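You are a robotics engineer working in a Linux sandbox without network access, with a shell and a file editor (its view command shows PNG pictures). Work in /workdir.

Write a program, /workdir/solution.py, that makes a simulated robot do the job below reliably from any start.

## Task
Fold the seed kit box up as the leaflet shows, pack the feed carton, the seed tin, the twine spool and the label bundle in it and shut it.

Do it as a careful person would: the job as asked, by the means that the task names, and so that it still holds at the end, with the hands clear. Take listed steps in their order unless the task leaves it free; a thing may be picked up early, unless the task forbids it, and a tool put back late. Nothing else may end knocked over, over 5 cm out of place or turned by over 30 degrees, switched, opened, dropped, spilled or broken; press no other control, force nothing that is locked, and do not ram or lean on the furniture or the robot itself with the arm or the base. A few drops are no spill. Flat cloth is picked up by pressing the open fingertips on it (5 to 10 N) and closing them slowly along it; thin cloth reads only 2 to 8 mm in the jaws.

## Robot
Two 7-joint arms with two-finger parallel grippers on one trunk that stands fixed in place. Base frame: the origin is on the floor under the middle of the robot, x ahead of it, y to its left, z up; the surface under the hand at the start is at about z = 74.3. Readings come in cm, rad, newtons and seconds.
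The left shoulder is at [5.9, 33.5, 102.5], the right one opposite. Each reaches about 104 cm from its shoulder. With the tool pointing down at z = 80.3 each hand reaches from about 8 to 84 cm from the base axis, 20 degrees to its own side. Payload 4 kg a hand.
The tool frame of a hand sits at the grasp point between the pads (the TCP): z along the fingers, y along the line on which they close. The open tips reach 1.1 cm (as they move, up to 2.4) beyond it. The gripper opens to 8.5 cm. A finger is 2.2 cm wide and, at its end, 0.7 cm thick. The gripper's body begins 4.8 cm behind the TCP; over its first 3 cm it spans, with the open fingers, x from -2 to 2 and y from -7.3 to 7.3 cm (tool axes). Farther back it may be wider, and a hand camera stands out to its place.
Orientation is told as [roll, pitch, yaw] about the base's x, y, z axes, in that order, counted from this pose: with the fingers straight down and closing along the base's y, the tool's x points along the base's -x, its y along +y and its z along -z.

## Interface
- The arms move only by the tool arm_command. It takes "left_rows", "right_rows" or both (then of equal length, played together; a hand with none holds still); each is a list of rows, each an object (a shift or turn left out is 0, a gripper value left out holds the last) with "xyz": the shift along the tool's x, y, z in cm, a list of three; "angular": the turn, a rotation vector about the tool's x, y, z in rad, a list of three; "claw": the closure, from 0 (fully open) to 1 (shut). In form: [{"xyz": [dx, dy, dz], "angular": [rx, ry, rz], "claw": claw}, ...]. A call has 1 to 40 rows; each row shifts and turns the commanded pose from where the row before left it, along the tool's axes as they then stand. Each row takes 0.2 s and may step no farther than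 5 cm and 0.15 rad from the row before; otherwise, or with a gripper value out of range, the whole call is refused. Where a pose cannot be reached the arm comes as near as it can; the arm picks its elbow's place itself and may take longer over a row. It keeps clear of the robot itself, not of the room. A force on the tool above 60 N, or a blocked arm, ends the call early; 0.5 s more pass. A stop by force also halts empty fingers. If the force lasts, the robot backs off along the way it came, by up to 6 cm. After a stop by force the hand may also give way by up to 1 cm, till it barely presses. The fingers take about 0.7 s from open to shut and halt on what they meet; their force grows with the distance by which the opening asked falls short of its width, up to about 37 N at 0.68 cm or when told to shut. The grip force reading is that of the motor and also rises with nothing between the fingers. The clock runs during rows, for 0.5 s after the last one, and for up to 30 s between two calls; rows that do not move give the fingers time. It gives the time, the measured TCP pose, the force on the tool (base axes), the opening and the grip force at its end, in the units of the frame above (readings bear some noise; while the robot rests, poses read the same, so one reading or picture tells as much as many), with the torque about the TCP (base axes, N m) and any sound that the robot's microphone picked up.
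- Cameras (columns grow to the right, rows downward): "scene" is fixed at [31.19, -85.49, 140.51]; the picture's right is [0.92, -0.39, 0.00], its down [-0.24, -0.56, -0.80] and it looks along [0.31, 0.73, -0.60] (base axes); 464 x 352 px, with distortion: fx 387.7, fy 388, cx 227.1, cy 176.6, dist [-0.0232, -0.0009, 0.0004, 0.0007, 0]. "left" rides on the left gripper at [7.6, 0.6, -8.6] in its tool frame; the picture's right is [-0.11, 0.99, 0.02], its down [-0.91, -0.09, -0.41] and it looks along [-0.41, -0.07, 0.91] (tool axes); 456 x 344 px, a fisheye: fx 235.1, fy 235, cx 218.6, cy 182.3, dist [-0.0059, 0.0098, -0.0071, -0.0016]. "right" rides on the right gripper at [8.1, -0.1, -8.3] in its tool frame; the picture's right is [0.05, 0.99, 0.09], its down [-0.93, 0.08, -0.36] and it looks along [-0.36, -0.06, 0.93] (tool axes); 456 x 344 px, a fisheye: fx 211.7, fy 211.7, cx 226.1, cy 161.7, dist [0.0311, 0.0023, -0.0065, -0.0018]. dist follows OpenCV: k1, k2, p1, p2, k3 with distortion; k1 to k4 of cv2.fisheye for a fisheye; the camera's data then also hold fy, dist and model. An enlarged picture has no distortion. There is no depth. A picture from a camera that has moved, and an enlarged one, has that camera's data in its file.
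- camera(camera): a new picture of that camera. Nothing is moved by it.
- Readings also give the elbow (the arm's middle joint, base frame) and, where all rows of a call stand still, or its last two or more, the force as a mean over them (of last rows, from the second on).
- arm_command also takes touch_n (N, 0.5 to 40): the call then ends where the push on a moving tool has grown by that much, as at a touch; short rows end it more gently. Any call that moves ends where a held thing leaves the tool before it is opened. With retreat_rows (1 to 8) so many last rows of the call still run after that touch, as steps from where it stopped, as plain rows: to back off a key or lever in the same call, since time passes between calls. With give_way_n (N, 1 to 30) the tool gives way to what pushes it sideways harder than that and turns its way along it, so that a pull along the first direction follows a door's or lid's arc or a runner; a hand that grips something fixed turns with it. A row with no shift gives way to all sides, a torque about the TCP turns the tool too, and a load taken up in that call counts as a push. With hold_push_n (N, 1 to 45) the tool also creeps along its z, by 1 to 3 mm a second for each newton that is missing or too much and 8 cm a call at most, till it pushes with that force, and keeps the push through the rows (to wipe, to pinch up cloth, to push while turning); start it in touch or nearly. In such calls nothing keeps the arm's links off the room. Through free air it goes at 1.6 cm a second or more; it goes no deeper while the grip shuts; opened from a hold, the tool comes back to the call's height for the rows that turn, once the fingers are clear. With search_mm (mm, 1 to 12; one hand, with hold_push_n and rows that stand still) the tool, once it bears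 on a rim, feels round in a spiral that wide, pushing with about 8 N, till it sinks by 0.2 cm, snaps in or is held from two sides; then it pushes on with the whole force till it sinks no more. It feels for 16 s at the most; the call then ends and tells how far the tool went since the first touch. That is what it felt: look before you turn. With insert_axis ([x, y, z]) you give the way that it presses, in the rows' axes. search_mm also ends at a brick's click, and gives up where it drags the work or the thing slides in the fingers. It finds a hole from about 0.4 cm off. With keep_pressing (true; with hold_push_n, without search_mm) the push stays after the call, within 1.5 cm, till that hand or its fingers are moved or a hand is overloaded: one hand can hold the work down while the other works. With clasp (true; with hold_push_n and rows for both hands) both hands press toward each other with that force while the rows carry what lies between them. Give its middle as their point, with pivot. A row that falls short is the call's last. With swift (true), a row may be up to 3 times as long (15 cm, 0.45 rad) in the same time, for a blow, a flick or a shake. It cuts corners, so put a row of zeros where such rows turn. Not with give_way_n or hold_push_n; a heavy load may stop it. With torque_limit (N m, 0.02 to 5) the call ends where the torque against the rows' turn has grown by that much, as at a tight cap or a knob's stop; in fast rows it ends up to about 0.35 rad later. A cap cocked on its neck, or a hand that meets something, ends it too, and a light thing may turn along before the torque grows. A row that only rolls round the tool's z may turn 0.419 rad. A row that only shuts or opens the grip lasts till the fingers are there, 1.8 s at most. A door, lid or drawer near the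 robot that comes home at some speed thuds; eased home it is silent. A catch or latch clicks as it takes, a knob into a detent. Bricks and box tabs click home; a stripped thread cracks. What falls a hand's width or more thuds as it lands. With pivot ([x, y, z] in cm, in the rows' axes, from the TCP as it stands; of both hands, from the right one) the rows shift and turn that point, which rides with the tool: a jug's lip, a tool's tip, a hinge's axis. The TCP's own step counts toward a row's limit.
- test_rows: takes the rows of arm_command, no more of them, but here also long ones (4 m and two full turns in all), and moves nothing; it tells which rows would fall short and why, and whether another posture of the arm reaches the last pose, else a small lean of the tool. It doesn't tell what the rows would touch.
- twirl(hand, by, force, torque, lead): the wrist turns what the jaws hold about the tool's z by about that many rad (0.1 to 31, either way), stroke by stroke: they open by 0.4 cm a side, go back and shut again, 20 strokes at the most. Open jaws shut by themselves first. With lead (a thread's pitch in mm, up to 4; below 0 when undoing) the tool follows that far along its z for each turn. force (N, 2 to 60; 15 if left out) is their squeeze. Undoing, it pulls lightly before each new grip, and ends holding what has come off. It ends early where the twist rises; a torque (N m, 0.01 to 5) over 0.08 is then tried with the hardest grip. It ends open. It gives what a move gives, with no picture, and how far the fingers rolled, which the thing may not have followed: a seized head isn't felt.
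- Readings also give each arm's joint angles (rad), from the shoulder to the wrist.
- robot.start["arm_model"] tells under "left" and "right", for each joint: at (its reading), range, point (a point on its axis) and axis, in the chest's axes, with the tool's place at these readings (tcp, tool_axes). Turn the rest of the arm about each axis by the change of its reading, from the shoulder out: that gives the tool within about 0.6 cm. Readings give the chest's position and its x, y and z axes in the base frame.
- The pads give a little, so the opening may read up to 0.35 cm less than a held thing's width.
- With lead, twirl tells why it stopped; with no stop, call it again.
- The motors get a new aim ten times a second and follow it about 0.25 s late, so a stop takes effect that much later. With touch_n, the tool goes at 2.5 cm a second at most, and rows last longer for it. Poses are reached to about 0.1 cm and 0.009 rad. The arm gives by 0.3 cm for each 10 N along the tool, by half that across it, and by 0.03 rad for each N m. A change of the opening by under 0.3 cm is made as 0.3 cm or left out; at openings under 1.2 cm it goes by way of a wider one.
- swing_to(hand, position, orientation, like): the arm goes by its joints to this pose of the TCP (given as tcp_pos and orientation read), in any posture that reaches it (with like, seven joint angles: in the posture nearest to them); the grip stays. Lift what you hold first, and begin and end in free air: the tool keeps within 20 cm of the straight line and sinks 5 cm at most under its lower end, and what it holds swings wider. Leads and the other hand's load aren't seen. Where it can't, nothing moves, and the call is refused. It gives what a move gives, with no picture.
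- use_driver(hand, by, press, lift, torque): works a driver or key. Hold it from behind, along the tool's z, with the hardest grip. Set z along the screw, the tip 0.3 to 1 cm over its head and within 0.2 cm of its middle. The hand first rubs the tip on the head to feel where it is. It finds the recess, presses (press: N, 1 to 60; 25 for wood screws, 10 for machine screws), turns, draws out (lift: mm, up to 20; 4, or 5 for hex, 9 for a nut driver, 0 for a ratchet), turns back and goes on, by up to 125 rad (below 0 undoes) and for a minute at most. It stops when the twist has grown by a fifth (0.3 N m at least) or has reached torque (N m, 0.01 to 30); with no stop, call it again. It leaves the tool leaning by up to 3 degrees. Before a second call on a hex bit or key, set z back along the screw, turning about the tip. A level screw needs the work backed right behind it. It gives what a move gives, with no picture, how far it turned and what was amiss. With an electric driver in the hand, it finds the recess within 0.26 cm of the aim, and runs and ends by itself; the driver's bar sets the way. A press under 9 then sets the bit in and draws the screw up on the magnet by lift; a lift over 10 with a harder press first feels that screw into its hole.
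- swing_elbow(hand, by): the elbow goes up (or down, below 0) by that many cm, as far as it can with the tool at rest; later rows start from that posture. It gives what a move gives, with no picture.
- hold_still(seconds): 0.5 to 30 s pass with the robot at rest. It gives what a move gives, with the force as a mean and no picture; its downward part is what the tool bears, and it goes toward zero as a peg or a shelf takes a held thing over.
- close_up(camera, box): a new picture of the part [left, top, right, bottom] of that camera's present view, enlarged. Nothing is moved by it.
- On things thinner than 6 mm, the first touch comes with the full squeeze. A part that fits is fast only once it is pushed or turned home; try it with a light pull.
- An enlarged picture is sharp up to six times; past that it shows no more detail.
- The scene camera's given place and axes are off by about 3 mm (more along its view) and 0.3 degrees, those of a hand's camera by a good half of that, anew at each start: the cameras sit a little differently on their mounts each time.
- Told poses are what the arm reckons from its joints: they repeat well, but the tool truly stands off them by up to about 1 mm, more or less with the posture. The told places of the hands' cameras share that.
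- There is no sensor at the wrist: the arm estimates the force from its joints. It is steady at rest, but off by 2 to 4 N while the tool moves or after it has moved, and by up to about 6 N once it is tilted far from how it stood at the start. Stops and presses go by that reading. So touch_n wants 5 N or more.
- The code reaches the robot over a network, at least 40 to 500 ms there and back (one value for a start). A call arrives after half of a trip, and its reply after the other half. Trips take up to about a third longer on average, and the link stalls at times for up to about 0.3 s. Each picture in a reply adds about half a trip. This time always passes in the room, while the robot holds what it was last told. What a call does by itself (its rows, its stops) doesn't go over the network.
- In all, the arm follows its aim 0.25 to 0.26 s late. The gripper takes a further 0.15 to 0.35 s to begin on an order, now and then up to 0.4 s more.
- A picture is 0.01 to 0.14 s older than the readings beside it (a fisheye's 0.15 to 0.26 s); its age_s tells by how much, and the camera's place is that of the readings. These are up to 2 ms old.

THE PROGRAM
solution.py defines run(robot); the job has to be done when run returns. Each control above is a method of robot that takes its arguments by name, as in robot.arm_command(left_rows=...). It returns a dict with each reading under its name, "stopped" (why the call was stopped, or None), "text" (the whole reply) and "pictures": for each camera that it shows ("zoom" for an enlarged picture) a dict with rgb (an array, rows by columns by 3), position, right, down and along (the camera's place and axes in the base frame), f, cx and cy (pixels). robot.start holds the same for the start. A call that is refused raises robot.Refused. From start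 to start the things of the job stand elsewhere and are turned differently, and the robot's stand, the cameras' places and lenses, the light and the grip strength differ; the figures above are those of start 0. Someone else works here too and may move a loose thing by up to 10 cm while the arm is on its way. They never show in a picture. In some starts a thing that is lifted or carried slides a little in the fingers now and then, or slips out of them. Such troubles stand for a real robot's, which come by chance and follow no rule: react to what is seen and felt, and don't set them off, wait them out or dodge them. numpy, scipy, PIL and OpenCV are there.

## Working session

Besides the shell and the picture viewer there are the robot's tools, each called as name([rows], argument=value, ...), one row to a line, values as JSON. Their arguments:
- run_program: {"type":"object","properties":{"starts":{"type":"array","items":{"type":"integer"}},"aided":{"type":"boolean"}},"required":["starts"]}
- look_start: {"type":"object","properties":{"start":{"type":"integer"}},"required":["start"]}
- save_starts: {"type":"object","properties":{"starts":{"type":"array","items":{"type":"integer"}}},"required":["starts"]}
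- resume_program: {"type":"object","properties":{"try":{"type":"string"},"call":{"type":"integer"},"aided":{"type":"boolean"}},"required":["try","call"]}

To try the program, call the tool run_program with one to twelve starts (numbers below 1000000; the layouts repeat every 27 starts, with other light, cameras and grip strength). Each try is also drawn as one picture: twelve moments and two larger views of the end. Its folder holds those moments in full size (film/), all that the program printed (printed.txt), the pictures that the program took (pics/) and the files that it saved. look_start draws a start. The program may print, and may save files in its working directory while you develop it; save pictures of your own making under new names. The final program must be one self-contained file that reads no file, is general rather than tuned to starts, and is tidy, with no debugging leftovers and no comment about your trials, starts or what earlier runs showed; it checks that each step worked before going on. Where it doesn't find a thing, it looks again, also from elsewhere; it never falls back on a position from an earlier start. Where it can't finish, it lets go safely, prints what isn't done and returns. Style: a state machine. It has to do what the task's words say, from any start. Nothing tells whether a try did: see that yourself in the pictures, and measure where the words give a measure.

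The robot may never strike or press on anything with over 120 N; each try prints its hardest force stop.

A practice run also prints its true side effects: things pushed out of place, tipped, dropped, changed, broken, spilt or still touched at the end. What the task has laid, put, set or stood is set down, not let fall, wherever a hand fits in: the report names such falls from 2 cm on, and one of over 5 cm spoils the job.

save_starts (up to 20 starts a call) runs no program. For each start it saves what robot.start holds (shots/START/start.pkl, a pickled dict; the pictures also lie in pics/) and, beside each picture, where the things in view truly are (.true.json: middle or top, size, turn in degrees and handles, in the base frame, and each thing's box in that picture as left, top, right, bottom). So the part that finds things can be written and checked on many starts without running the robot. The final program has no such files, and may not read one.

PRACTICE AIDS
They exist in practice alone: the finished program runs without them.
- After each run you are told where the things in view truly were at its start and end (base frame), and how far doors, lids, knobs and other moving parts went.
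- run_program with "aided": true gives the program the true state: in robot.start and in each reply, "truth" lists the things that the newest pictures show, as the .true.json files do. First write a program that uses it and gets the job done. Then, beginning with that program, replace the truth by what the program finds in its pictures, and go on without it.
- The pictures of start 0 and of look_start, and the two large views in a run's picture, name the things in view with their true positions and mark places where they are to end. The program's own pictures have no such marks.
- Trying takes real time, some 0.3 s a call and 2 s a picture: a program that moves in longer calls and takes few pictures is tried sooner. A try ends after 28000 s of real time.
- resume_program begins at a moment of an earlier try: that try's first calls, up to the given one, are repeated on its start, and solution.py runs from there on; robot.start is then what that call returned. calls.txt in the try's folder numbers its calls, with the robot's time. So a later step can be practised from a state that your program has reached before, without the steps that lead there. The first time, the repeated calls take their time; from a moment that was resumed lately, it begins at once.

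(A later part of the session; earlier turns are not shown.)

View /workdir/v/m.png

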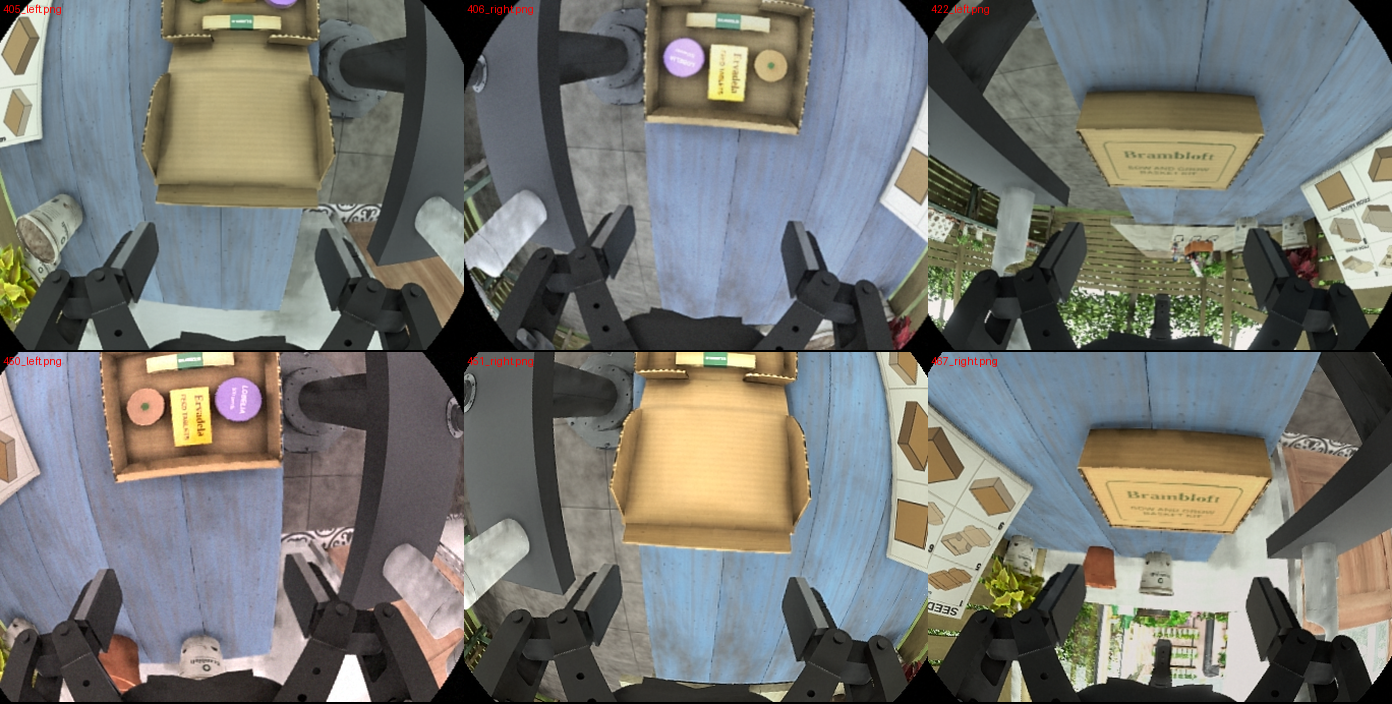

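run_program(starts=[8100,8371,8644,8916,9189,9460,9731,10005,10276,10548,10820,11093])

```text
start 8100: the program ran to its end; ended at 949 s after 394 calls; force stops 0; side effects: none; picture: runs/074_start8100/film.png
truly, at the start (base frame, cm): seed kit box middle [60.5, -6.5, 74.4], turned 146.0 degrees; feed carton middle [52.5, 31.5, 75.3], turned -43.0 degrees; seed kit box inside top [60.4, -6.7, 74.6], turned 146.0 degrees; seed tin middle [56.7, 21.2, 75.2], turned 175.0 degrees; twine spool middle [71.7, -52.6, 75.4], turned 172.0 degrees; label bundle middle [72.0, -32.6, 75.1], turned -11.0 degrees; seed kit box right front ear middle [56.2, 9.2, 74.4], turned to -0.0 degrees (shut 90.0, open 0.0); seed kit box lid flap middle [43.4, -32.3, 74.4], turned to 0.0 degrees (shut 90.0, open 0.0); seed kit box lid middle [48.8, -24.1, 74.4], turned to 0.0 degrees (shut 90.0, open 0.0); seed kit box left lid wing middle [58.0, -30.6, 74.4], turned to 0.0 degrees (shut 90.0, open 0.0); seed kit box right lid wing middle [39.3, -18.2, 74.4], turned to 0.0 degrees (shut 90.0, open 0.0); seed kit box right side middle [50.2, 0.3, 74.4], turned to 0.0 degrees (shut 90.0, open 0.0); seed kit box back wall middle [54.5, -15.6, 74.4], turned to -0.0 degrees (shut 90.0, open 0.0); seed kit box inner wall middle [69.8, 7.4, 74.4], turned to -0.0 degrees (shut 90.0, open 0.0); seed kit box wall top middle [68.1, 5.0, 74.4], turned to -0.0 degrees (shut 90.0, open 0.0); seed kit box front wall middle [66.5, 2.5, 74.4], turned to -0.0 degrees (shut 90.0, open 0.0)
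truly, at the end (base frame, cm): seed kit box inside top [50.8, 3.2, 74.6], turned 180.0 degrees; seed kit box wall top middle [50.8, 11.2, 79.8], turned to 86.5 degrees (shut 90.0, open 0.0); seed kit box lid middle [50.8, 2.7, 79.7], turned to 92.3 degrees (shut 90.0, open 0.0); seed kit box lid flap middle [50.8, 10.4, 77.5], turned to 87.4 degrees (shut 90.0, open 0.0); seed kit box inner wall middle [50.8, 10.9, 77.2], turned to 92.7 degrees (shut 90.0, open 0.0); seed kit box front wall middle [50.8, 11.6, 77.1], turned to 89.5 degrees (shut 90.0, open 0.0); seed kit box right lid wing middle [41.5, 3.0, 77.7], turned to 89.2 degrees (shut 90.0, open 0.0); seed kit box left lid wing middle [60.0, 3.0, 77.7], turned to 89.3 degrees (shut 90.0, open 0.0); seed kit box right side middle [41.1, 3.4, 77.1], turned to 89.3 degrees (shut 90.0, open 0.0); seed kit box left side middle [60.5, 3.4, 77.1], turned to 89.3 degrees (shut 90.0, open 0.0); seed kit box back wall middle [50.7, -4.9, 77.1], turned to 87.6 degrees (shut 90.0, open 0.0); lobelia nursery pot middle [65.7, 49.5, 80.4], turned 167.0 degrees
truly, parts that move: seed kit box right front ear turns from 90 (shut) to 0 (open) degrees: -0 at the start, -1.2 to 140 on the way, 89.6 at the end; seed kit box lid flap turns from 90 (shut) to 0 (open) degrees: 0 at the start, -25.7 to 103.9 on the way, 87.4 at the end; seed kit box lid turns from 90 (shut) to 0 (open) degrees: 0 at the start, -1.1 to 92.3 on the way, 92.3 at the end; seed kit box left lid wing turns from 90 (shut) to 0 (open) degrees: 0 at the start, -0.2 to 150.6 on the way, 89.3 at the end; seed kit box right lid wing turns from 90 (shut) to 0 (open) degrees: 0 at the start, -1.3 to 150.4 on the way, 89.2 at the end; seed kit box right side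 turns from 90 (shut) to 0 (open) degrees: 0 at the start, -6.6 to 133.2 on the way, 89.3 at the end; seed kit box back wall turns from 90 (shut) to 0 (open) degrees: -0 at the start, -2.4 to 90.5 on the way, 87.6 at the end; seed kit box inner wall turns from 90 (shut) to 0 (open) degrees: -0 at the start, -0 to 109.1 on the way, 92.7 at the end
Trying to put the things out of the blank's way: the fingers have missed the seed tin.
Trying to pack the things: the thing has slipped out of the fingers.
The box is folded, packed and shut.

start 8371: the program ran to its end; ended at 928 s after 343 calls; force stops 0; side effects: none; picture: runs/074_start8371/film.png
truly, at the start (base frame, cm): seed kit box middle [56.3, 8.7, 74.5], turned -173.0 degrees; feed carton middle [58.1, 37.9, 75.3], turned 33.0 degrees; seed kit box inside top [56.4, 8.5, 74.6], turned -173.0 degrees; seed tin middle [61.1, -38.5, 75.3], turned -33.0 degrees; twine spool middle [45.7, 38.2, 75.4], turned -115.0 degrees; label bundle middle [44.4, -30.8, 75.2], turned -94.0 degrees; seed kit box inner wall middle [54.4, 25.3, 74.5], turned to -0.0 degrees (shut 90.0, open 0.0); seed kit box wall top middle [54.8, 22.4, 74.5], turned to -0.0 degrees (shut 90.0, open 0.0); seed kit box right front ear middle [42.9, 18.0, 74.5], turned to -0.0 degrees (shut 90.0, open 0.0); seed kit box front wall middle [55.1, 19.5, 74.5], turned to -0.0 degrees (shut 90.0, open 0.0); seed kit box right lid wing middle [47.6, -13.9, 74.5], turned to 0.0 degrees (shut 90.0, open 0.0); seed kit box lid flap middle [59.9, -22.1, 74.5], turned to 0.0 degrees (shut 90.0, open 0.0); seed kit box lid middle [58.8, -12.3, 74.5], turned to 0.0 degrees (shut 90.0, open 0.0); seed kit box right side middle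 [44.1, 7.3, 74.5], turned to 0.0 degrees (shut 90.0, open 0.0); seed kit box left front ear middle [67.3, 20.8, 74.5], turned to -0.0 degrees (shut 90.0, open 0.0); seed kit box right back ear middle [45.3, -3.4, 74.5], turned to 0.0 degrees (shut 90.0, open 0.0)
truly, at the end (base frame, cm): seed kit box inside top [45.3, 3.4, 74.6], turned -180.0 degrees; seed kit box wall top middle [45.3, 11.4, 79.8], turned to 86.9 degrees (shut 90.0, open 0.0); seed kit box lid middle [45.3, 2.9, 79.8], turned to 91.7 degrees (shut 90.0, open 0.0); seed kit box lid flap middle [45.3, 10.6, 77.7], turned to 88.1 degrees (shut 90.0, open 0.0); seed kit box inner wall middle [45.3, 11.0, 77.2], turned to 92.3 degrees (shut 90.0, open 0.0); seed kit box front wall middle [45.3, 11.7, 77.2], turned to 89.5 degrees (shut 90.0, open 0.0); seed kit box left lid wing middle [54.6, 3.2, 77.8], turned to 88.6 degrees (shut 90.0, open 0.0); seed kit box right lid wing middle [36.1, 3.2, 77.8], turned to 88.4 degrees (shut 90.0, open 0.0); seed kit box left side middle [55.0, 3.6, 77.2], turned to 89.2 degrees (shut 90.0, open 0.0); seed kit box right side middle [35.6, 3.5, 77.2], turned to 89.2 degrees (shut 90.0, open 0.0); seed kit box back wall middle [45.4, -4.7, 77.2], turned to 88.0 degrees (shut 90.0, open 0.0); gold coleus nursery pot middle [39.6, -51.9, 80.5], turned -166.0 degrees
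truly, parts that move: seed kit box inner wall turns from 90 (shut) to 0 (open) degrees: -0 at the start, -0 to 108.9 on the way, 92.3 at the end; seed kit box wall top turns from 90 (shut) to 0 (open) degrees: -0 at the start, -0 to 98.1 on the way, 86.9 at the end; seed kit box right front ear turns from 90 (shut) to 0 (open) degrees: -0 at the start, -0.9 to 140.2 on the way, 89.6 at the end; seed kit box front wall turns from 90 (shut) to 0 (open) degrees: -0 at the start, -0 to 90.6 on the way, 89.5 at the end; seed kit box right lid wing turns from 90 (shut) to 0 (open) degrees: 0 at the start, -0.1 to 148.7 on the way, 88.4 at the end; seed kit box lid flap turns from 90 (shut) to 0 (open) degrees: 0 at the start, -24.6 to 105 on the way, 88.1 at the end; seed kit box lid turns from 90 (shut) to 0 (open) degrees: 0 at the start, -1.6 to 91.7 on the way, 91.7 at the end; seed kit box right side turns from 90 (shut) to 0 (open) degrees: 0 at the start, -8.9 to 134.5 on the way, 89.2 at the end
The box is folded, packed and shut.

start 8644: the program ran to its end; ended at 965 s after 370 calls; force stops 0; side effects: none; picture: runs/074_start8644/film.png
truly, at the start (base frame, cm): seed kit box middle [52.9, -1.0, 73.9], turned -159.0 degrees; feed carton middle [61.7, -39.9, 74.8], turned -141.0 degrees; seed kit box inside top [52.9, -1.2, 74.0], turned -159.0 degrees; seed tin middle [59.7, 31.7, 74.7], turned -40.0 degrees; twine spool middle [70.4, 22.2, 74.7], turned -143.0 degrees; label bundle middle [54.3, -52.1, 74.5], turned -135.0 degrees; seed kit box wall top middle [47.9, 11.9, 73.9], turned to -0.0 degrees (shut 90.0, open 0.0); seed kit box inner wall middle [46.9, 14.6, 73.9], turned to -0.0 degrees (shut 90.0, open 0.0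); seed kit box front wall middle [49.0, 9.1, 73.9], turned to -0.0 degrees (shut 90.0, open 0.0); seed kit box left front ear middle [60.5, 13.4, 73.9], turned to -0.0 degrees (shut 90.0, open 0.0); seed kit box left side middle [64.4, 3.4, 73.9], turned to 0.0 degrees (shut 90.0, open 0.0); seed kit box right lid wing middle [50.0, -25.1, 73.9], turned to 0.0 degrees (shut 90.0, open 0.0); seed kit box right front ear middle [37.5, 4.6, 73.9], turned to -0.0 degrees (shut 90.0, open 0.0); seed kit box right back ear middle [45.2, -15.4, 73.9], turned to 0.0 degrees (shut 90.0, open 0.0); seed kit box lid middle [60.4, -20.7, 73.9], turned to 0.0 degrees (shut 90.0, open 0.0); seed kit box right side middle [41.4, -5.4, 73.9], turned to 0.0 degrees (shut 90.0, open 0.0)
truly, at the end (base frame, cm): seed kit box inside top [51.1, 3.2, 74.0], turned 180.0 degrees; seed kit box wall top middle [51.1, 11.2, 79.2], turned to 86.4 degrees (shut 90.0, open 0.0); seed kit box lid middle [51.1, 2.6, 79.2], turned to 91.9 degrees (shut 90.0, open 0.0); seed kit box lid flap middle [51.1, 10.4, 77.1], turned to 87.8 degrees (shut 90.0, open 0.0); seed kit box inner wall middle [51.1, 10.8, 76.6], turned to 92.8 degrees (shut 90.0, open 0.0); seed kit box front wall middle [51.2, 11.5, 76.6], turned to 89.5 degrees (shut 90.0, open 0.0); seed kit box right lid wing middle [41.9, 3.0, 77.2], turned to 89.5 degrees (shut 90.0, open 0.0); seed kit box left lid wing middle [60.3, 2.9, 77.2], turned to 89.4 degrees (shut 90.0, open 0.0); seed kit box right side middle [41.4, 3.4, 76.6], turned to 89.2 degrees (shut 90.0, open 0.0); seed kit box left side middle [60.8, 3.3, 76.6], turned to 89.2 degrees (shut 90.0, open 0.0); seed kit box back wall middle [51.1, -4.9, 76.6], turned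 to 87.7 degrees (shut 90.0, open 0.0); leaflet middle [86.9, -16.0, 87.0], turned -106.0 degrees
truly, parts that move: seed kit box wall top turns from 90 (shut) to 0 (open) degrees: -0 at the start, -0 to 98.3 on the way, 86.4 at the end; seed kit box inner wall turns from 90 (shut) to 0 (open) degrees: -0 at the start, -0 to 108.3 on the way, 92.8 at the end; seed kit box front wall turns from 90 (shut) to 0 (open) degrees: -0 at the start, -0 to 90.5 on the way, 89.5 at the end; seed kit box left front ear turns from 90 (shut) to 0 (open) degrees: -0 at the start, -8.1 to 140.4 on the way, 89.6 at the end; seed kit box left side turns from 90 (shut) to 0 (open) degrees: 0 at the start, 0 to 140.1 on the way, 89.2 at the end; seed kit box right lid wing turns from 90 (shut) to 0 (open) degrees: 0 at the start, 0 to 150.5 on the way, 89.5 at the end; seed kit box right front ear turns from 90 (shut) to 0 (open) degrees: -0 at the start, -0.3 to 140.6 on the way, 89.6 at the end; seed kit box right back ear turns from 90 (shut) to 0 (open) degrees: 0 at the start, -0.2 to 152.2 on the way, 89.6 at the end
Trying to pack the things: the fingers have missed the seed tin.
The box is folded, packed and shut.

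start 8916: the program ran to its end; ended at 1038 s after 395 calls; force stops 0; side effects: none; picture: runs/074_start8916/film.png
truly, at the start (base frame, cm): seed kit box middle [52.1, -2.1, 74.6], turned -169.0 degrees; feed carton middle [53.5, -50.4, 75.4], turned -178.0 degrees; seed kit box inside top [52.1, -2.2, 74.8], turned -169.0 degrees; seed tin middle [58.5, 21.1, 75.5], turned 11.0 degrees; twine spool middle [41.5, 28.2, 75.5], turned -4.0 degrees; label bundle middle [39.7, -46.5, 75.3], turned 116.0 degrees; seed kit box lid flap middle [58.3, -32.4, 74.6], turned to 0.0 degrees (shut 90.0, open 0.0); seed kit box right lid wing middle [45.4, -25.3, 74.6], turned to 0.0 degrees (shut 90.0, open 0.0); seed kit box lid middle [56.3, -22.8, 74.6], turned to 0.0 degrees (shut 90.0, open 0.0); seed kit box front wall middle [50.0, 8.6, 74.6], turned to -0.0 degrees (shut 90.0, open 0.0); seed kit box wall top middle [49.4, 11.5, 74.6], turned to -0.0 degrees (shut 90.0, open 0.0); seed kit box inner wall middle [48.8, 14.4, 74.6], turned to -0.0 degrees (shut 90.0, open 0.0); seed kit box right front ear middle [37.9, 6.0, 74.6], turned to -0.0 degrees (shut 90.0, open 0.0); seed kit box right back ear middle [42.2, -15.0, 74.6], turned to 0.0 degrees (shut 90.0, open 0.0); seed kit box left lid wing middle [67.4, -20.9, 74.6], turned to 0.0 degrees (shut 90.0, open 0.0); seed kit box back wall middle [54.3, -12.7, 74.6], turned to -0.0 degrees (shut 90.0, open 0.0)
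truly, at the end (base frame, cm): seed kit box inside top [43.8, 3.2, 74.8], turned 180.0 degrees; seed kit box wall top middle [43.8, 11.3, 79.9], turned to 85.9 degrees (shut 90.0, open 0.0); seed kit box lid middle [43.8, 2.8, 79.9], turned to 91.1 degrees (shut 90.0, open 0.0); seed kit box inner wall middle [43.8, 10.9, 77.4], turned to 93.3 degrees (shut 90.0, open 0.0); seed kit box front wall middle [43.8, 11.6, 77.3], turned to 89.5 degrees (shut 90.0, open 0.0); seed kit box right lid wing middle [34.6, 3.2, 77.9], turned to 89.6 degrees (shut 90.0, open 0.0); seed kit box left lid wing middle [53.0, 3.1, 77.9], turned to 88.9 degrees (shut 90.0, open 0.0); seed kit box right side middle [34.1, 3.4, 77.3], turned to 89.2 degrees (shut 90.0, open 0.0); seed kit box left side middle [53.5, 3.4, 77.3], turned to 89.2 degrees (shut 90.0, open 0.0); seed kit box back wall middle [43.8, -4.8, 77.3], turned to 89.0 degrees (shut 90.0, open 0.0); leaflet middle [82.2, -7.9, 87.7], turned -95.0 degrees
truly, parts that move: seed kit box lid flap turns from 90 (shut) to 0 (open) degrees: 0 at the start, -26.2 to 106 on the way, 88.9 at the end; seed kit box right lid wing turns from 90 (shut) to 0 (open) degrees: 0 at the start, 0 to 150.6 on the way, 89.6 at the end; seed kit box lid turns from 90 (shut) to 0 (open) degrees: 0 at the start, -2.4 to 91.1 on the way, 91.1 at the end; seed kit box front wall turns from 90 (shut) to 0 (open) degrees: -0 at the start, -0 to 90.6 on the way, 89.5 at the end; seed kit box wall top turns from 90 (shut) to 0 (open) degrees: -0 at the start, -0 to 98.2 on the way, 85.9 at the end; seed kit box inner wall turns from 90 (shut) to 0 (open) degrees: -0 at the start, -0 to 110 on the way, 93.3 at the end; seed kit box right front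 ear turns from 90 (shut) to 0 (open) degrees: -0 at the start, -0.7 to 140.8 on the way, 89.6 at the end; seed kit box right back ear turns from 90 (shut) to 0 (open) degrees: 0 at the start, 0 to 152.5 on the way, 89.5 at the end
Trying to fold the far side up: the fingers do not hold the card.
Trying to pack the things: the fingers have missed the seed tin.
The box is folded, packed and shut.

start 9189: the program ran to its end; ended at 822 s after 330 calls; force stops 0; side effects: none; picture: runs/074_start9189/film.png
truly, at the start (base frame, cm): seed kit box middle [58.1, -5.0, 73.5], turned 178.0 degrees; feed carton middle [69.4, 33.7, 74.4], turned -6.0 degrees; seed kit box inside top [58.1, -5.2, 73.6], turned 178.0 degrees; seed tin middle [57.1, -56.3, 74.3], turned 136.0 degrees; twine spool middle [77.1, 20.3, 74.3], turned -133.0 degrees; label bundle middle [74.9, -44.2, 74.2], turned 136.0 degrees; seed kit box right lid wing middle [46.1, -26.0, 73.5], turned to 0.0 degrees (shut 90.0, open 0.0); seed kit box lid middle [57.3, -26.1, 73.5], turned to 0.0 degrees (shut 90.0, open 0.0); seed kit box right back ear middle [45.4, -15.3, 73.5], turned to 0.0 degrees (shut 90.0, open 0.0); seed kit box back wall middle [57.7, -15.8, 73.5], turned to -0.0 degrees (shut 90.0, open 0.0); seed kit box right front ear middle [46.2, 6.2, 73.5], turned to -0.0 degrees (shut 90.0, open 0.0); seed kit box lid flap middle [57.0, -36.0, 73.5], turned to 0.0 degrees (shut 90.0, open 0.0); seed kit box right side middle [45.8, -4.6, 73.5], turned to 0.0 degrees (shut 90.0, open 0.0); seed kit box wall top middle [58.6, 8.8, 73.5], turned to -0.0 degrees (shut 90.0, open 0.0); seed kit box front wall middle [58.5, 5.8, 73.5], turned to -0.0 degrees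 (shut 90.0, open 0.0); seed kit box inner wall middle [58.7, 11.7, 73.5], turned to -0.0 degrees (shut 90.0, open 0.0)
truly, at the end (base frame, cm): seed kit box inside top [55.2, 3.2, 73.6], turned -180.0 degrees; seed kit box wall top middle [55.1, 11.2, 78.8], turned to 86.4 degrees (shut 90.0, open 0.0); seed kit box lid middle [55.2, 2.8, 78.8], turned to 90.6 degrees (shut 90.0, open 0.0); seed kit box lid flap middle [55.1, 10.4, 76.6], turned to 89.5 degrees (shut 90.0, open 0.0); seed kit box inner wall middle [55.1, 10.8, 76.2], turned to 92.8 degrees (shut 90.0, open 0.0); seed kit box front wall middle [55.1, 11.5, 76.2], turned to 89.5 degrees (shut 90.0, open 0.0); seed kit box right lid wing middle [45.9, 3.1, 76.7], turned to 89.3 degrees (shut 90.0, open 0.0); seed kit box left lid wing middle [64.4, 3.1, 76.7], turned to 89.5 degrees (shut 90.0, open 0.0); seed kit box right side middle [45.5, 3.3, 76.2], turned to 89.2 degrees (shut 90.0, open 0.0); seed kit box left side middle [64.8, 3.3, 76.2], turned to 89.2 degrees (shut 90.0, open 0.0); seed kit box back wall middle [55.2, -4.9, 76.2], turned to 89.5 degrees (shut 90.0, open 0.0)
truly, parts that move: seed kit box right lid wing turns from 90 (shut) to 0 (open) degrees: 0 at the start, 0 to 150.2 on the way, 89.3 at the end; seed kit box lid turns from 90 (shut) to 0 (open) degrees: 0 at the start, -1 to 90.6 on the way, 90.6 at the end; seed kit box right back ear turns from 90 (shut) to 0 (open) degrees: 0 at the start, -0.5 to 152.2 on the way, 89.6 at the end; seed kit box back wall turns from 90 (shut) to 0 (open) degrees: -0 at the start, -2.3 to 90.5 on the way, 89.5 at the end; seed kit box right front ear turns from 90 (shut) to 0 (open) degrees: -0 at the start, -0.4 to 140.4 on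 the way, 89.6 at the end; seed kit box lid flap turns from 90 (shut) to 0 (open) degrees: 0 at the start, -24.4 to 103.4 on the way, 89.5 at the end; seed kit box right side turns from 90 (shut) to 0 (open) degrees: 0 at the start, -7.5 to 133.1 on the way, 89.2 at the end; seed kit box wall top turns from 90 (shut) to 0 (open) degrees: -0 at the start, -0 to 97.6 on the way, 86.4 at the end
The box is folded, packed and shut.

start 9460: the program ran to its end; ended at 923 s after 342 calls; force stops 0; side effects: none; picture: runs/074_start9460/film.png
truly, at the start (base frame, cm): seed kit box middle [44.6, -1.2, 73.3], turned -178.0 degrees; feed carton middle [61.1, -45.2, 74.2], turned 59.0 degrees; seed kit box inside top [44.6, -1.4, 73.5], turned -178.0 degrees; seed tin middle [67.4, 31.7, 74.1], turned -73.0 degrees; twine spool middle [34.4, -48.5, 74.3], turned 79.0 degrees; label bundle middle [49.1, 25.9, 74.0], turned -4.0 degrees; seed kit box lid flap middle [45.8, -32.2, 73.3], turned to 0.0 degrees (shut 90.0, open 0.0); seed kit box left front ear middle [56.5, 10.0, 73.3], turned to -0.0 degrees (shut 90.0, open 0.0); seed kit box front wall middle [44.2, 9.6, 73.3], turned to -0.0 degrees (shut 90.0, open 0.0); seed kit box wall top middle [44.1, 12.6, 73.3], turned to -0.0 degrees (shut 90.0, open 0.0); seed kit box inner wall middle [43.9, 15.5, 73.3], turned to -0.0 degrees (shut 90.0, open 0.0); seed kit box left side middle [56.9, -0.8, 73.3], turned to 0.0 degrees (shut 90.0, open 0.0); seed kit box lid middle [45.4, -22.3, 73.3], turned to 0.0 degrees (shut 90.0, open 0.0); seed kit box left lid wing middle [56.6, -22.2, 73.3], turned to 0.0 degrees (shut 90.0, open 0.0); seed kit box right lid wing middle [34.2, -23.1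, 73.3], turned to 0.0 degrees (shut 90.0, open 0.0); seed kit box right front ear middle [31.9, 9.1, 73.3], turned to -0.0 degrees (shut 90.0, open 0.0)
truly, at the end (base frame, cm): seed kit box inside top [44.6, 3.4, 73.5], turned -179.0 degrees; seed kit box wall top middle [44.5, 11.4, 78.7], turned to 86.7 degrees (shut 90.0, open 0.0); seed kit box lid middle [44.6, 2.9, 78.7], turned to 91.4 degrees (shut 90.0, open 0.0); seed kit box lid flap middle [44.5, 10.6, 76.5], turned to 88.4 degrees (shut 90.0, open 0.0); seed kit box inner wall middle [44.5, 11.1, 76.1], turned to 92.5 degrees (shut 90.0, open 0.0); seed kit box front wall middle [44.5, 11.8, 76.0], turned to 89.5 degrees (shut 90.0, open 0.0); seed kit box right lid wing middle [35.4, 3.2, 76.6], turned to 89.7 degrees (shut 90.0, open 0.0); seed kit box left lid wing middle [53.8, 3.4, 76.6], turned to 89.8 degrees (shut 90.0, open 0.0); seed kit box right side middle [34.9, 3.5, 76.0], turned to 89.2 degrees (shut 90.0, open 0.0); seed kit box left side middle [54.3, 3.7, 76.0], turned to 89.2 degrees (shut 90.0, open 0.0); seed kit box back wall middle [44.7, -4.6, 76.0], turned to 88.3 degrees (shut 90.0, open 0.0); leaflet middle [79.5, -7.5, 86.4], turned -94.0 degrees
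truly, parts that move: seed kit box lid flap turns from 90 (shut) to 0 (open) degrees: 0 at the start, -26.4 to 107 on the way, 88.4 at the end; seed kit box left front ear turns from 90 (shut) to 0 (open) degrees: -0 at the start, -16.3 to 140.3 on the way, 89.6 at the end; seed kit box front wall turns from 90 (shut) to 0 (open) degrees: -0 at the start, -0 to 90.6 on the way, 89.5 at the end; seed kit box wall top turns from 90 (shut) to 0 (open) degrees: -0 at the start, -0 to 98.2 on the way, 86.7 at the end; seed kit box inner wall turns from 90 (shut) to 0 (open) degrees: -0 at the start, -0 to 108.4 on the way, 92.5 at the end; seed kit box left side turns from 90 (shut) to 0 (open) degrees: 0 at the start, 0 to 143.5 on the way, 89.2 at the end; seed kit box lid turns from 90 (shut) to 0 (open) degrees: 0 at the start, -1.2 to 91.4 on the way, 91.4 at the end; seed kit box left lid wing turns from 90 (shut) to 0 (open) degrees: 0 at the start, -0.1 to 151 on the way, 89.8 at the end
The box is folded, packed and shut.

start 9731: the program ran to its end; ended at 1003 s after 358 calls; force stops 0; side effects: none; picture: runs/074_start9731/film.png
truly, at the start (base frame, cm): seed kit box middle [56.3, 3.1, 73.4], turned -142.0 degrees; feed carton middle [65.6, -42.2, 74.3], turned 97.0 degrees; seed kit box inside top [56.4, 2.9, 73.5], turned -142.0 degrees; seed tin middle [45.3, 32.3, 74.2], turned -161.0 degrees; twine spool middle [64.8, 27.9, 74.2], turned 109.0 degrees; label bundle middle [55.1, -40.4, 74.0], turned -164.0 degrees; seed kit box right lid wing middle [60.5, -20.8, 73.4], turned to 0.0 degrees (shut 90.0, open 0.0); seed kit box inner wall middle [46.0, 16.3, 73.4], turned to -0.0 degrees (shut 90.0, open 0.0); seed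 kit box wall top middle [47.8, 14.0, 73.4], turned to -0.0 degrees (shut 90.0, open 0.0); seed kit box left front ear middle [59.4, 19.1, 73.4], turned to -0.0 degrees (shut 90.0, open 0.0); seed kit box front wall middle [49.7, 11.7, 73.4], turned to -0.0 degrees (shut 90.0, open 0.0); seed kit box right back ear middle [53.1, -12.9, 73.4], turned to 0.0 degrees (shut 90.0, open 0.0); seed kit box lid middle [69.2, -13.6, 73.4], turned to 0.0 degrees (shut 90.0, open 0.0); seed kit box lid flap middle [75.2, -21.4, 73.4], turned to 0.0 degrees (shut 90.0, open 0.0); seed kit box left side middle [66.0, 10.6, 73.4], turned to 0.0 degrees (shut 90.0, open 0.0); seed kit box right front ear middle [40.0, 4.1, 73.4], turned to -0.0 degrees (shut 90.0, open 0.0)
truly, at the end (base frame, cm): seed kit box inside top [47.2, 3.2, 73.5], turned -180.0 degrees; seed kit box wall top middle [47.1, 11.2, 78.7], turned to 86.5 degrees (shut 90.0, open 0.0); seed kit box lid middle [47.2, 2.8, 78.7], turned to 90.8 degrees (shut 90.0, open 0.0); seed kit box lid flap middle [47.1, 10.5, 76.5], turned to 89.2 degrees (shut 90.0, open 0.0); seed kit box inner wall middle [47.1, 10.8, 76.1], turned to 92.7 degrees (shut 90.0, open 0.0); seed kit box front wall middle [47.1, 11.6, 76.1], turned to 89.5 degrees (shut 90.0, open 0.0); seed kit box right lid wing middle [38.0, 3.1, 76.6], turned to 89.7 degrees (shut 90.0, open 0.0); seed kit box left lid wing middle [56.4, 3.2, 76.6], turned to 89.5 degrees (shut 90.0, open 0.0); seed kit box right side middle [37.5, 3.3, 76.1], turned to 89.2 degrees (shut 90.0, open 0.0); seed kit box left side middle [56.9, 3.4, 76.1], turned to 89.2 degrees (shut 90.0, open 0.0); seed kit box back wall middle [47.2, -4.8, 76.1], turned to 89.2 degrees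 (shut 90.0, open 0.0); measuring jug middle [50.2, -60.7, 80.5], turned 98.0 degrees
truly, parts that move: seed kit box right lid wing turns from 90 (shut) to 0 (open) degrees: 0 at the start, 0 to 150.6 on the way, 89.7 at the end; seed kit box inner wall turns from 90 (shut) to 0 (open) degrees: -0 at the start, -0 to 108.9 on the way, 92.7 at the end; seed kit box wall top turns from 90 (shut) to 0 (open) degrees: -0 at the start, -0 to 98.3 on the way, 86.5 at the end; seed kit box left front ear turns from 90 (shut) to 0 (open) degrees: -0 at the start, -20 to 140.1 on the way, 89.6 at the end; seed kit box front wall turns from 90 (shut) to 0 (open) degrees: -0 at the start, -0 to 90.6 on the way, 89.5 at the end; seed kit box right back ear turns from 90 (shut) to 0 (open) degrees: 0 at the start, -0.4 to 152.2 on the way, 89.6 at the end; seed kit box lid turns from 90 (shut) to 0 (open) degrees: 0 at the start, -1.3 to 90.8 on the way, 90.8 at the end; seed kit box lid flap turns from 90 (shut) to 0 (open) degrees: 0 at the start, -26 to 104.9 on the way, 89.2 at the end
Trying to pack the things: the thing has slipped out of the fingers.
The box is folded, packed and shut.

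start 10005: the program ran to its end; ended at 852 s after 349 calls; force stops 0; side effects: none; picture: runs/074_start10005/film.png
truly, at the start (base frame, cm): seed kit box middle [61.4, 1.1, 73.5], turned -173.0 degrees; feed carton middle [51.7, 41.1, 74.4], turned 5.0 degrees; seed kit box inside top [61.4, 0.9, 73.7], turned -173.0 degrees; seed tin middle [72.9, -38.9, 74.3], turned 15.0 degrees; twine spool middle [53.7, 48.1, 74.4], turned -175.0 degrees; label bundle middle [49.6, -43.0, 74.3], turned 38.0 degrees; seed kit box right lid wing middle [52.7, -21.5, 73.5], turned to 0.0 degrees (shut 90.0, open 0.0); seed kit box right back ear middle [50.4, -11.0, 73.5], turned to 0.0 degrees (shut 90.0, open 0.0); seed kit box lid middle [63.8, -19.9, 73.5], turned to 0.0 degrees (shut 90.0, open 0.0); seed kit box inner wall middle [59.5, 17.8, 73.5], turned to -0.0 degrees (shut 90.0, open 0.0); seed kit box lid flap middle [64.9, -29.7, 73.5], turned to 0.0 degrees (shut 90.0, open 0.0); seed kit box right front ear middle [48.0, 10.4, 73.5], turned to -0.0 degrees (shut 90.0, open 0.0); seed kit box back wall middle [62.6, -9.6, 73.5], turned to -0.0 degrees (shut 90.0, open 0.0); seed kit box wall top middle [59.8, 14.8, 73.5], turned to -0.0 degrees (shut 90.0, open 0.0); seed kit box front wall middle [60.2, 11.9, 73.5], turned to -0.0 degrees (shut 90.0, open 0.0); seed kit box right side middle [49.2, -0.3, 73.5], turned to 0.0 degrees (shut 90.0, open 0.0)
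truly, at the end (base frame, cm): seed kit box inside top [52.2, 3.2, 73.7], turned 180.0 degrees; seed kit box wall top middle [52.2, 11.2, 78.9], turned to 86.3 degrees (shut 90.0, open 0.0); seed kit box lid middle [52.2, 2.8, 78.9], turned to 91.1 degrees (shut 90.0, open 0.0); seed kit box lid flap middle [52.2, 10.4, 76.6], turned to 88.9 degrees (shut 90.0, open 0.0); seed kit box inner wall middle [52.2, 10.8, 76.3], turned to 92.9 degrees (shut 90.0, open 0.0); seed kit box front wall middle [52.2, 11.5, 76.2], turned to 89.5 degrees (shut 90.0, open 0.0); seed kit box right lid wing middle [43.0, 3.1, 76.8], turned to 89.5 degrees (shut 90.0, open 0.0); seed kit box left lid wing middle [61.4, 3.1, 76.8], turned to 89.5 degrees (shut 90.0, open 0.0); seed kit box right side middle [42.5, 3.4, 76.2], turned to 89.2 degrees (shut 90.0, open 0.0); seed kit box left side middle [61.9, 3.4, 76.2], turned to 89.2 degrees (shut 90.0, open 0.0); seed kit box back wall middle [52.2, -4.8, 76.2], turned to 88.9 degrees (shut 90.0, open 0.0); leaflet middle [92.3, 11.1, 86.7], turned -87.0 degrees
truly, parts that move: seed kit box right lid wing turns from 90 (shut) to 0 (open) degrees: 0 at the start, -0.1 to 150.6 on the way, 89.5 at the end; seed kit box right back ear turns from 90 (shut) to 0 (open) degrees: 0 at the start, 0 to 152.3 on the way, 89.5 at the end; seed kit box lid turns from 90 (shut) to 0 (open) degrees: 0 at the start, -1.4 to 91.1 on the way, 91.1 at the end; seed kit box inner wall turns from 90 (shut) to 0 (open) degrees: -0 at the start, -0 to 107.8 on the way, 92.9 at the end; seed kit box lid flap turns from 90 (shut) to 0 (open) degrees: 0 at the start, -26.2 to 104.1 on the way, 88.9 at the end; seed kit box right front ear turns from 90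 (shut) to 0 (open) degrees: -0 at the start, -0.6 to 140.1 on the way, 89.6 at the end; seed kit box back wall turns from 90 (shut) to 0 (open) degrees: -0 at the start, -2.4 to 90.5 on the way, 88.9 at the end; seed kit box wall top turns from 90 (shut) to 0 (open) degrees: -0 at the start, -0 to 98.2 on the way, 86.3 at the end
Trying to pack the things: the feed carton has been moved.
The box is folded, packed and shut.

start 10276: the program ran to its end; ended at 963 s after 371 calls; force stops 0; side effects: none; picture: runs/074_start10276/film.png
truly, at the start (base frame, cm): seed kit box middle [51.9, 3.9, 73.3], turned -157.0 degrees; feed carton middle [41.0, 41.6, 74.2], turned 83.0 degrees; seed kit box inside top [52.0, 3.7, 73.5], turned -157.0 degrees; seed tin middle [43.3, -41.0, 74.1], turned -166.0 degrees; twine spool middle [39.7, 28.5, 74.2], turned 23.0 degrees; label bundle middle [40.3, -28.9, 74.0], turned 8.0 degrees; seed kit box inner wall middle [45.2, 19.3, 73.3], turned to -0.0 degrees (shut 90.0, open 0.0); seed kit box wall top middle [46.4, 16.6, 73.3], turned to -0.0 degrees (shut 90.0, open 0.0); seed kit box front wall middle [47.6, 13.8, 73.3], turned to -0.0 degrees (shut 90.0, open 0.0); seed kit box left front ear middle [58.9, 18.7, 73.3], turned to -0.0 degrees (shut 90.0, open 0.0); seed kit box right back ear middle [44.9, -10.9, 73.3], turned to 0.0 degrees (shut 90.0, open 0.0); seed kit box right lid wing middle [50.1, -20.3, 73.3], turned to 0.0 degrees (shut 90.0, open 0.0); seed kit box right front ear middle [36.3, 8.9, 73.3], turned to -0.0 degrees (shut 90.0, open 0.0); seed kit box left side middle [63.2, 8.8, 73.3], turned to 0.0 degrees (shut 90.0, open 0.0); seed kit box right side middle [40.6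, -1.0, 73.3], turned to 0.0 degrees (shut 90.0, open 0.0); seed kit box back wall middle [56.2, -6.0, 73.3], turned to -0.0 degrees (shut 90.0, open 0.0)
truly, at the end (base frame, cm): seed kit box inside top [42.4, 3.3, 73.5], turned -180.0 degrees; seed kit box wall top middle [42.3, 11.4, 78.6], turned to 86.4 degrees (shut 90.0, open 0.0); seed kit box lid middle [42.4, 2.8, 78.7], turned to 91.9 degrees (shut 90.0, open 0.0); seed kit box lid flap middle [42.3, 10.5, 76.5], turned to 87.8 degrees (shut 90.0, open 0.0); seed kit box inner wall middle [42.3, 11.0, 76.1], turned to 92.8 degrees (shut 90.0, open 0.0); seed kit box front wall middle [42.3, 11.7, 76.0], turned to 89.5 degrees (shut 90.0, open 0.0); seed kit box right lid wing middle [33.2, 3.1, 76.6], turned to 89.8 degrees (shut 90.0, open 0.0); seed kit box left lid wing middle [51.6, 3.2, 76.6], turned to 89.9 degrees (shut 90.0, open 0.0); seed kit box right side middle [32.7, 3.5, 76.0], turned to 89.2 degrees (shut 90.0, open 0.0); seed kit box left side middle [52.0, 3.5, 76.0], turned to 89.2 degrees (shut 90.0, open 0.0); seed kit box back wall middle [42.4, -4.8, 76.0], turned to 87.6 degrees (shut 90.0, open 0.0)
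truly, parts that move: seed kit box inner wall turns from 90 (shut) to 0 (open) degrees: -0 at the start, -0 to 108.3 on the way, 92.8 at the end; seed kit box wall top turns from 90 (shut) to 0 (open) degrees: -0 at the start, -0 to 98 on the way, 86.4 at the end; seed kit box front wall turns from 90 (shut) to 0 (open) degrees: -0 at the start, -0 to 90.6 on the way, 89.5 at the end; seed kit box left front ear turns from 90 (shut) to 0 (open) degrees: -0 at the start, -12.5 to 139.7 on the way, 89.6 at the end; seed kit box right back ear turns from 90 (shut) to 0 (open) degrees: 0 at the start, 0 to 152.1 on the way, 89.5 at the end; seed kit box right lid wing turns from 90 (shut) to 0 (open) degrees: 0 at the start, 0 to 151.3 on the way, 89.8 at the end; seed kit box right front ear turns from 90 (shut) to 0 (open) degrees: -0 at the start, -1.2 to 140.4 on the way, 89.6 at the end; seed kit box left side turns from 90 (shut) to 0 (open) degrees: 0 at the start, 0 to 142.1 on the way, 89.2 at the end
Trying to draw the blank to the table's edge: the blank has not come along.
The box is folded, packed and shut.

start 10548: the program ran to its end; ended at 947 s after 364 calls; force stops 0; side effects: none; picture: runs/074_start10548/film.png
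truly, at the start (base frame, cm): seed kit box middle [52.8, 4.0, 75.0], turned 129.0 degrees; feed carton middle [55.2, -33.8, 75.8], turned 24.0 degrees; seed kit box inside top [52.7, 3.9, 75.2], turned 129.0 degrees; seed tin middle [69.2, -33.6, 75.9], turned -16.0 degrees; twine spool middle [45.9, 30.8, 75.9], turned 64.0 degrees; label bundle middle [54.3, 42.1, 75.7], turned -166.0 degrees; seed kit box right front ear middle [53.4, 20.3, 75.0], turned to -0.0 degrees (shut 90.0, open 0.0); seed kit box right side middle [45.1, 13.5, 75.0], turned to 0.0 degrees (shut 90.0, open 0.0); seed kit box front wall middle [61.2, 10.8, 75.0], turned to -0.0 degrees (shut 90.0, open 0.0); seed kit box wall top middle [63.5, 12.7, 75.0], turned to -0.0 degrees (shut 90.0, open 0.0); seed kit box inner wall middle [65.8, 14.6, 75.0], turned to -0.0 degrees (shut 90.0, open 0.0); seed kit box left lid wing middle [43.3, -18.3, 75.0], turned to 0.0 degrees (shut 90.0, open 0.0); seed kit box right back ear middle [36.7, 6.7, 75.0], turned to 0.0 degrees (shut 90.0, open 0.0); seed kit box left back ear middle [52.3, -12.4, 75.0], turned to 0.0 degrees (shut 90.0, open 0.0); seed kit box lid middle [36.5, -9.4, 75.0], turned to -0.0 degrees (shut 90.0, open 0.0); seed kit box back wall middle [44.4, -2.9, 75.0], turned to -0.0 degrees (shut 90.0, open 0.0)
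truly, at the end (base frame, cm): seed kit box inside top [50.9, 3.2, 75.2], turned -180.0 degrees; seed kit box wall top middle [50.9, 11.3, 80.4], turned to 86.6 degrees (shut 90.0, open 0.0); seed kit box lid middle [50.9, 2.8, 80.4], turned to 91.3 degrees (shut 90.0, open 0.0); seed kit box lid flap middle [50.9, 10.5, 78.2], turned to 88.6 degrees (shut 90.0, open 0.0); seed kit box inner wall middle [50.9, 10.9, 77.8], turned to 92.6 degrees (shut 90.0, open 0.0); seed kit box front wall middle [50.9, 11.6, 77.7], turned to 89.5 degrees (shut 90.0, open 0.0); seed kit box left front ear middle [57.6, 11.3, 77.7], turned to 89.6 degrees (shut 90.0, open 0.0); seed kit box left lid wing middle [60.1, 3.1, 78.3], turned to 89.1 degrees (shut 90.0, open 0.0); seed kit box right lid wing middle [41.7, 3.1, 78.3], turned to 89.4 degrees (shut 90.0, open 0.0); seed kit box left side middle [60.6, 3.4, 77.7], turned to 89.2 degrees (shut 90.0, open 0.0); seed kit box right side middle [41.2, 3.4, 77.7], turned to 89.2 degrees (shut 90.0, open 0.0); seed kit box back wall middle [50.9, -4.8, 77.7], turned to 88.4 degrees (shut 90.0, open 0.0); clay pot middle [60.9, -50.7, 80.7], turned -113.0 degrees; leaflet middle [92.1, 5.7, 88.2], turned -92.0 degrees
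truly, parts that move: seed kit box right front ear turns from 90 (shut) to 0 (open) degrees: -0 at the start, -1.3 to 140.9 on the way, 89.6 at the end; seed kit box right side turns from 90 (shut) to 0 (open) degrees: 0 at the start, -10.3 to 133.9 on the way, 89.2 at the end; seed kit box front wall turns from 90 (shut) to 0 (open) degrees: -0 at the start, -0 to 90.6 on the way, 89.5 at the end; seed kit box wall top turns from 90 (shut) to 0 (open) degrees: -0 at the start, -0 to 98.1 on the way, 86.6 at the end; seed kit box inner wall turns from 90 (shut) to 0 (open) degrees: -0 at the start, -0 to 108.4 on the way, 92.6 at the end; seed kit box left lid wing turns from 90 (shut) to 0 (open) degrees: 0 at the start, 0 to 149.9 on the way, 89.1 at the end; seed kit box right back ear turns from 90 (shut) to 0 (open) degrees: 0 at the start, -1.5 to 152.5 on the way, 89.9 at the end; seed kit box left back ear turns from 90 (shut) to 0 (open) degrees: 0 at the start, -19.2 to 151.5 on the way, 89.5 at the end
Trying to fold the far side up: the fingers do not hold the card.
The box is folded, packed and shut.

start 10820: the program ran to its end; ended at 874 s after 331 calls; force stops 0; side effects: none; picture: runs/074_start10820/film.png
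truly, at the start (base frame, cm): seed kit box middle [41.9, -0.1, 74.2], turned 159.0 degrees; feed carton middle [45.5, -44.9, 75.0], turned -174.0 degrees; seed kit box inside top [41.9, -0.3, 74.3], turned 159.0 degrees; seed tin middle [67.2, 27.5, 74.9], turned -127.0 degrees; twine spool middle [41.7, 50.9, 75.1], turned 97.0 degrees; label bundle middle [56.7, -40.7, 74.9], turned 144.0 degrees; seed kit box left back ear middle [49.4, -14.6, 74.2], turned to 0.0 degrees (shut 90.0, open 0.0); seed kit box left lid wing middle [44.5, -24.2, 74.2], turned to 0.0 degrees (shut 90.0, open 0.0); seed kit box back wall middle [38.0, -10.2, 74.2], turned to -0.0 degrees (shut 90.0, open 0.0); seed kit box lid middle [34.2, -19.8, 74.2], turned to 0.0 degrees (shut 90.0, open 0.0); seed kit box left side middle [53.4, -4.6, 74.2], turned to 0.0 degrees (shut 90.0, open 0.0); seed kit box inner wall middle [48.0, 15.5, 74.2], turned to -0.0 degrees (shut 90.0, open 0.0); seed kit box wall top middle [47.0, 12.7, 74.2], turned to -0.0 degrees (shut 90.0, open 0.0); seed kit box lid flap middle [30.6, -29.0, 74.2], turned to 0.0 degrees (shut 90.0, open 0.0); seed kit box front wall middle [45.9, 9.9, 74.2], turned to -0.0 degrees (shut 90.0, open 0.0); seed kit box right front ear middle [34.4, 14.4, 74.2], turned to -0.0 degrees (shut 90.0, open 0.0)
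truly, at the end (base frame, cm): seed kit box inside top [40.9, 3.1, 74.3], turned -180.0 degrees; seed kit box wall top middle [40.9, 11.1, 79.5], turned to 86.0 degrees (shut 90.0, open 0.0); seed kit box lid middle [40.9, 2.5, 79.5], turned to 92.1 degrees (shut 90.0, open 0.0); seed kit box lid flap middle [40.9, 10.3, 77.4], turned to 87.6 degrees (shut 90.0, open 0.0); seed kit box inner wall middle [40.9, 10.7, 76.9], turned to 93.2 degrees (shut 90.0, open 0.0); seed kit box front wall middle [40.9, 11.4, 76.9], turned to 89.5 degrees (shut 90.0, open 0.0); seed kit box left front ear middle [47.6, 11.1, 76.9], turned to 89.6 degrees (shut 90.0, open 0.0); seed kit box left lid wing middle [50.1, 2.9, 77.5], turned to 88.9 degrees (shut 90.0, open 0.0); seed kit box right lid wing middle [31.7, 2.8, 77.5], turned to 89.6 degrees (shut 90.0, open 0.0); seed kit box left side middle [50.6, 3.3, 76.9], turned to 89.2 degrees (shut 90.0, open 0.0); seed kit box right side middle [31.2, 3.2, 76.9], turned to 89.2 degrees (shut 90.0, open 0.0); seed kit box back wall middle [40.9, -5.0, 76.9], turned to 87.6 degrees (shut 90.0, open 0.0)
truly, parts that move: seed kit box left back ear turns from 90 (shut) to 0 (open) degrees: 0 at the start, -20.3 to 152.2 on the way, 89.5 at the end; seed kit box left lid wing turns from 90 (shut) to 0 (open) degrees: 0 at the start, 0 to 149.6 on the way, 88.9 at the end; seed kit box back wall turns from 90 (shut) to 0 (open) degrees: -0 at the start, -2.4 to 90.5 on the way, 87.6 at the end; seed kit box lid turns from 90 (shut) to 0 (open) degrees: 0 at the start, -1.9 to 92.1 on the way, 92.1 at the end; seed kit box left side turns from 90 (shut) to 0 (open) degrees: 0 at the start, 0 to 144.9 on the way, 89.2 at the end;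 seed kit box inner wall turns from 90 (shut) to 0 (open) degrees: -0 at the start, -0 to 108.7 on the way, 93.2 at the end; seed kit box wall top turns from 90 (shut) to 0 (open) degrees: -0 at the start, -0 to 98.1 on the way, 86 at the end; seed kit box lid flap turns from 90 (shut) to 0 (open) degrees: 0 at the start, -26.1 to 103 on the way, 87.6 at the end
The box is folded, packed and shut.

start 11093: the program ran to its end; ended at 1085 s after 424 calls; force stops 0; side effects: none; picture: runs/074_start11093/film.png
truly, at the start (base frame, cm): seed kit box middle [46.5, 8.2, 74.9], turned -170.0 degrees; feed carton middle [50.2, 47.9, 75.9], turned -50.0 degrees; seed kit box inside top [46.5, 8.1, 75.1], turned -170.0 degrees; seed tin middle [37.5, 42.7, 75.7], turned -98.0 degrees; twine spool middle [32.2, -26.8, 75.7], turned 148.0 degrees; label bundle middle [48.2, -34.2, 75.7], turned -25.0 degrees; seed kit box lid middle [50.2, -12.6, 74.9], turned to 0.0 degrees (shut 90.0, open 0.0); seed kit box lid flap middle [51.9, -22.3, 74.9], turned to 0.0 degrees (shut 90.0, open 0.0); seed kit box left lid wing middle [61.3, -10.9, 74.9], turned to 0.0 degrees (shut 90.0, open 0.0); seed kit box right lid wing middle [39.2, -14.9, 74.9], turned to 0.0 degrees (shut 90.0, open 0.0); seed kit box back wall middle [48.4, -2.4, 74.9], turned to -0.0 degrees (shut 90.0, open 0.0); purple petunia nursery pot middle [37.6, 57.7, 80.9], turned 94.0 degrees; seed kit box left back ear middle [60.5, -0.2, 74.9], turned to 0.0 degrees (shut 90.0, open 0.0); seed kit box inner wall middle [43.5, 24.7, 74.9], turned to -0.0 degrees (shut 90.0, open 0.0); seed kit box right back ear middle [36.2, -4.5, 74.9], turned to 0.0 degrees (shut 90.0,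 open 0.0); seed kit box wall top middle [44.0, 21.8, 74.9], turned to -0.0 degrees (shut 90.0, open 0.0)
truly, at the end (base frame, cm): seed kit box inside top [41.0, 3.2, 75.1], turned -180.0 degrees; seed kit box wall top middle [41.0, 11.2, 80.3], turned to 86.3 degrees (shut 90.0, open 0.0); seed kit box lid middle [41.0, 2.7, 80.3], turned to 91.4 degrees (shut 90.0, open 0.0); seed kit box lid flap middle [41.0, 10.4, 78.1], turned to 88.5 degrees (shut 90.0, open 0.0); seed kit box inner wall middle [41.0, 10.8, 77.7], turned to 92.9 degrees (shut 90.0, open 0.0); seed kit box front wall middle [41.0, 11.5, 77.6], turned to 89.5 degrees (shut 90.0, open 0.0); seed kit box left lid wing middle [50.2, 3.1, 78.2], turned to 89.1 degrees (shut 90.0, open 0.0); seed kit box right lid wing middle [31.8, 3.0, 78.2], turned to 89.2 degrees (shut 90.0, open 0.0); seed kit box left side middle [50.7, 3.4, 77.6], turned to 89.2 degrees (shut 90.0, open 0.0); seed kit box right side middle [31.3, 3.3, 77.6], turned to 89.2 degrees (shut 90.0, open 0.0); seed kit box back wall middle [41.0, -4.9, 77.6], turned to 88.6 degrees (shut 90.0, open 0.0); leaflet middle [81.3, 5.5, 88.1], turned -104.0 degrees
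truly, parts that move: seed kit box lid turns from 90 (shut) to 0 (open) degrees: 0 at the start, -1.8 to 91.4 on the way, 91.4 at the end; seed kit box lid flap turns from 90 (shut) to 0 (open) degrees: 0 at the start, -25.5 to 104.9 on the way, 88.5 at the end; seed kit box left lid wing turns from 90 (shut) to 0 (open) degrees: 0 at the start, -0.2 to 149.8 on the way, 89.1 at the end; seed kit box right lid wing turns from 90 (shut) to 0 (open) degrees: 0 at the start, -0.1 to 149.9 on the way, 89.2 at the end; seed kit box back wall turns from 90 (shut) to 0 (open) degrees: -0 at the start, -2.5 to 90.5 on the way, 88.6 at the end; seed kit box left back ear turns from 90 (shut) to 0 (open) degrees: 0 at the start, -20.8 to 151.9 on the way, 89.5 at the end; seed kit box inner wall turns from 90 (shut) to 0 (open) degrees: -0 at the start, -0 to 108.4 on the way, 92.9 at the end; seed kit box right back ear turns from 90 (shut) to 0 (open) degrees: 0 at the start, 0 to 152 on the way, 89.5 at the end
Trying to put the things out of the blank's way: the twine spool has been moved.
Trying to draw the blank to the table's edge: the blank has not come along.
Trying to fold the far side up: the fingers do not hold the card.
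The box is folded, packed and shut.
```

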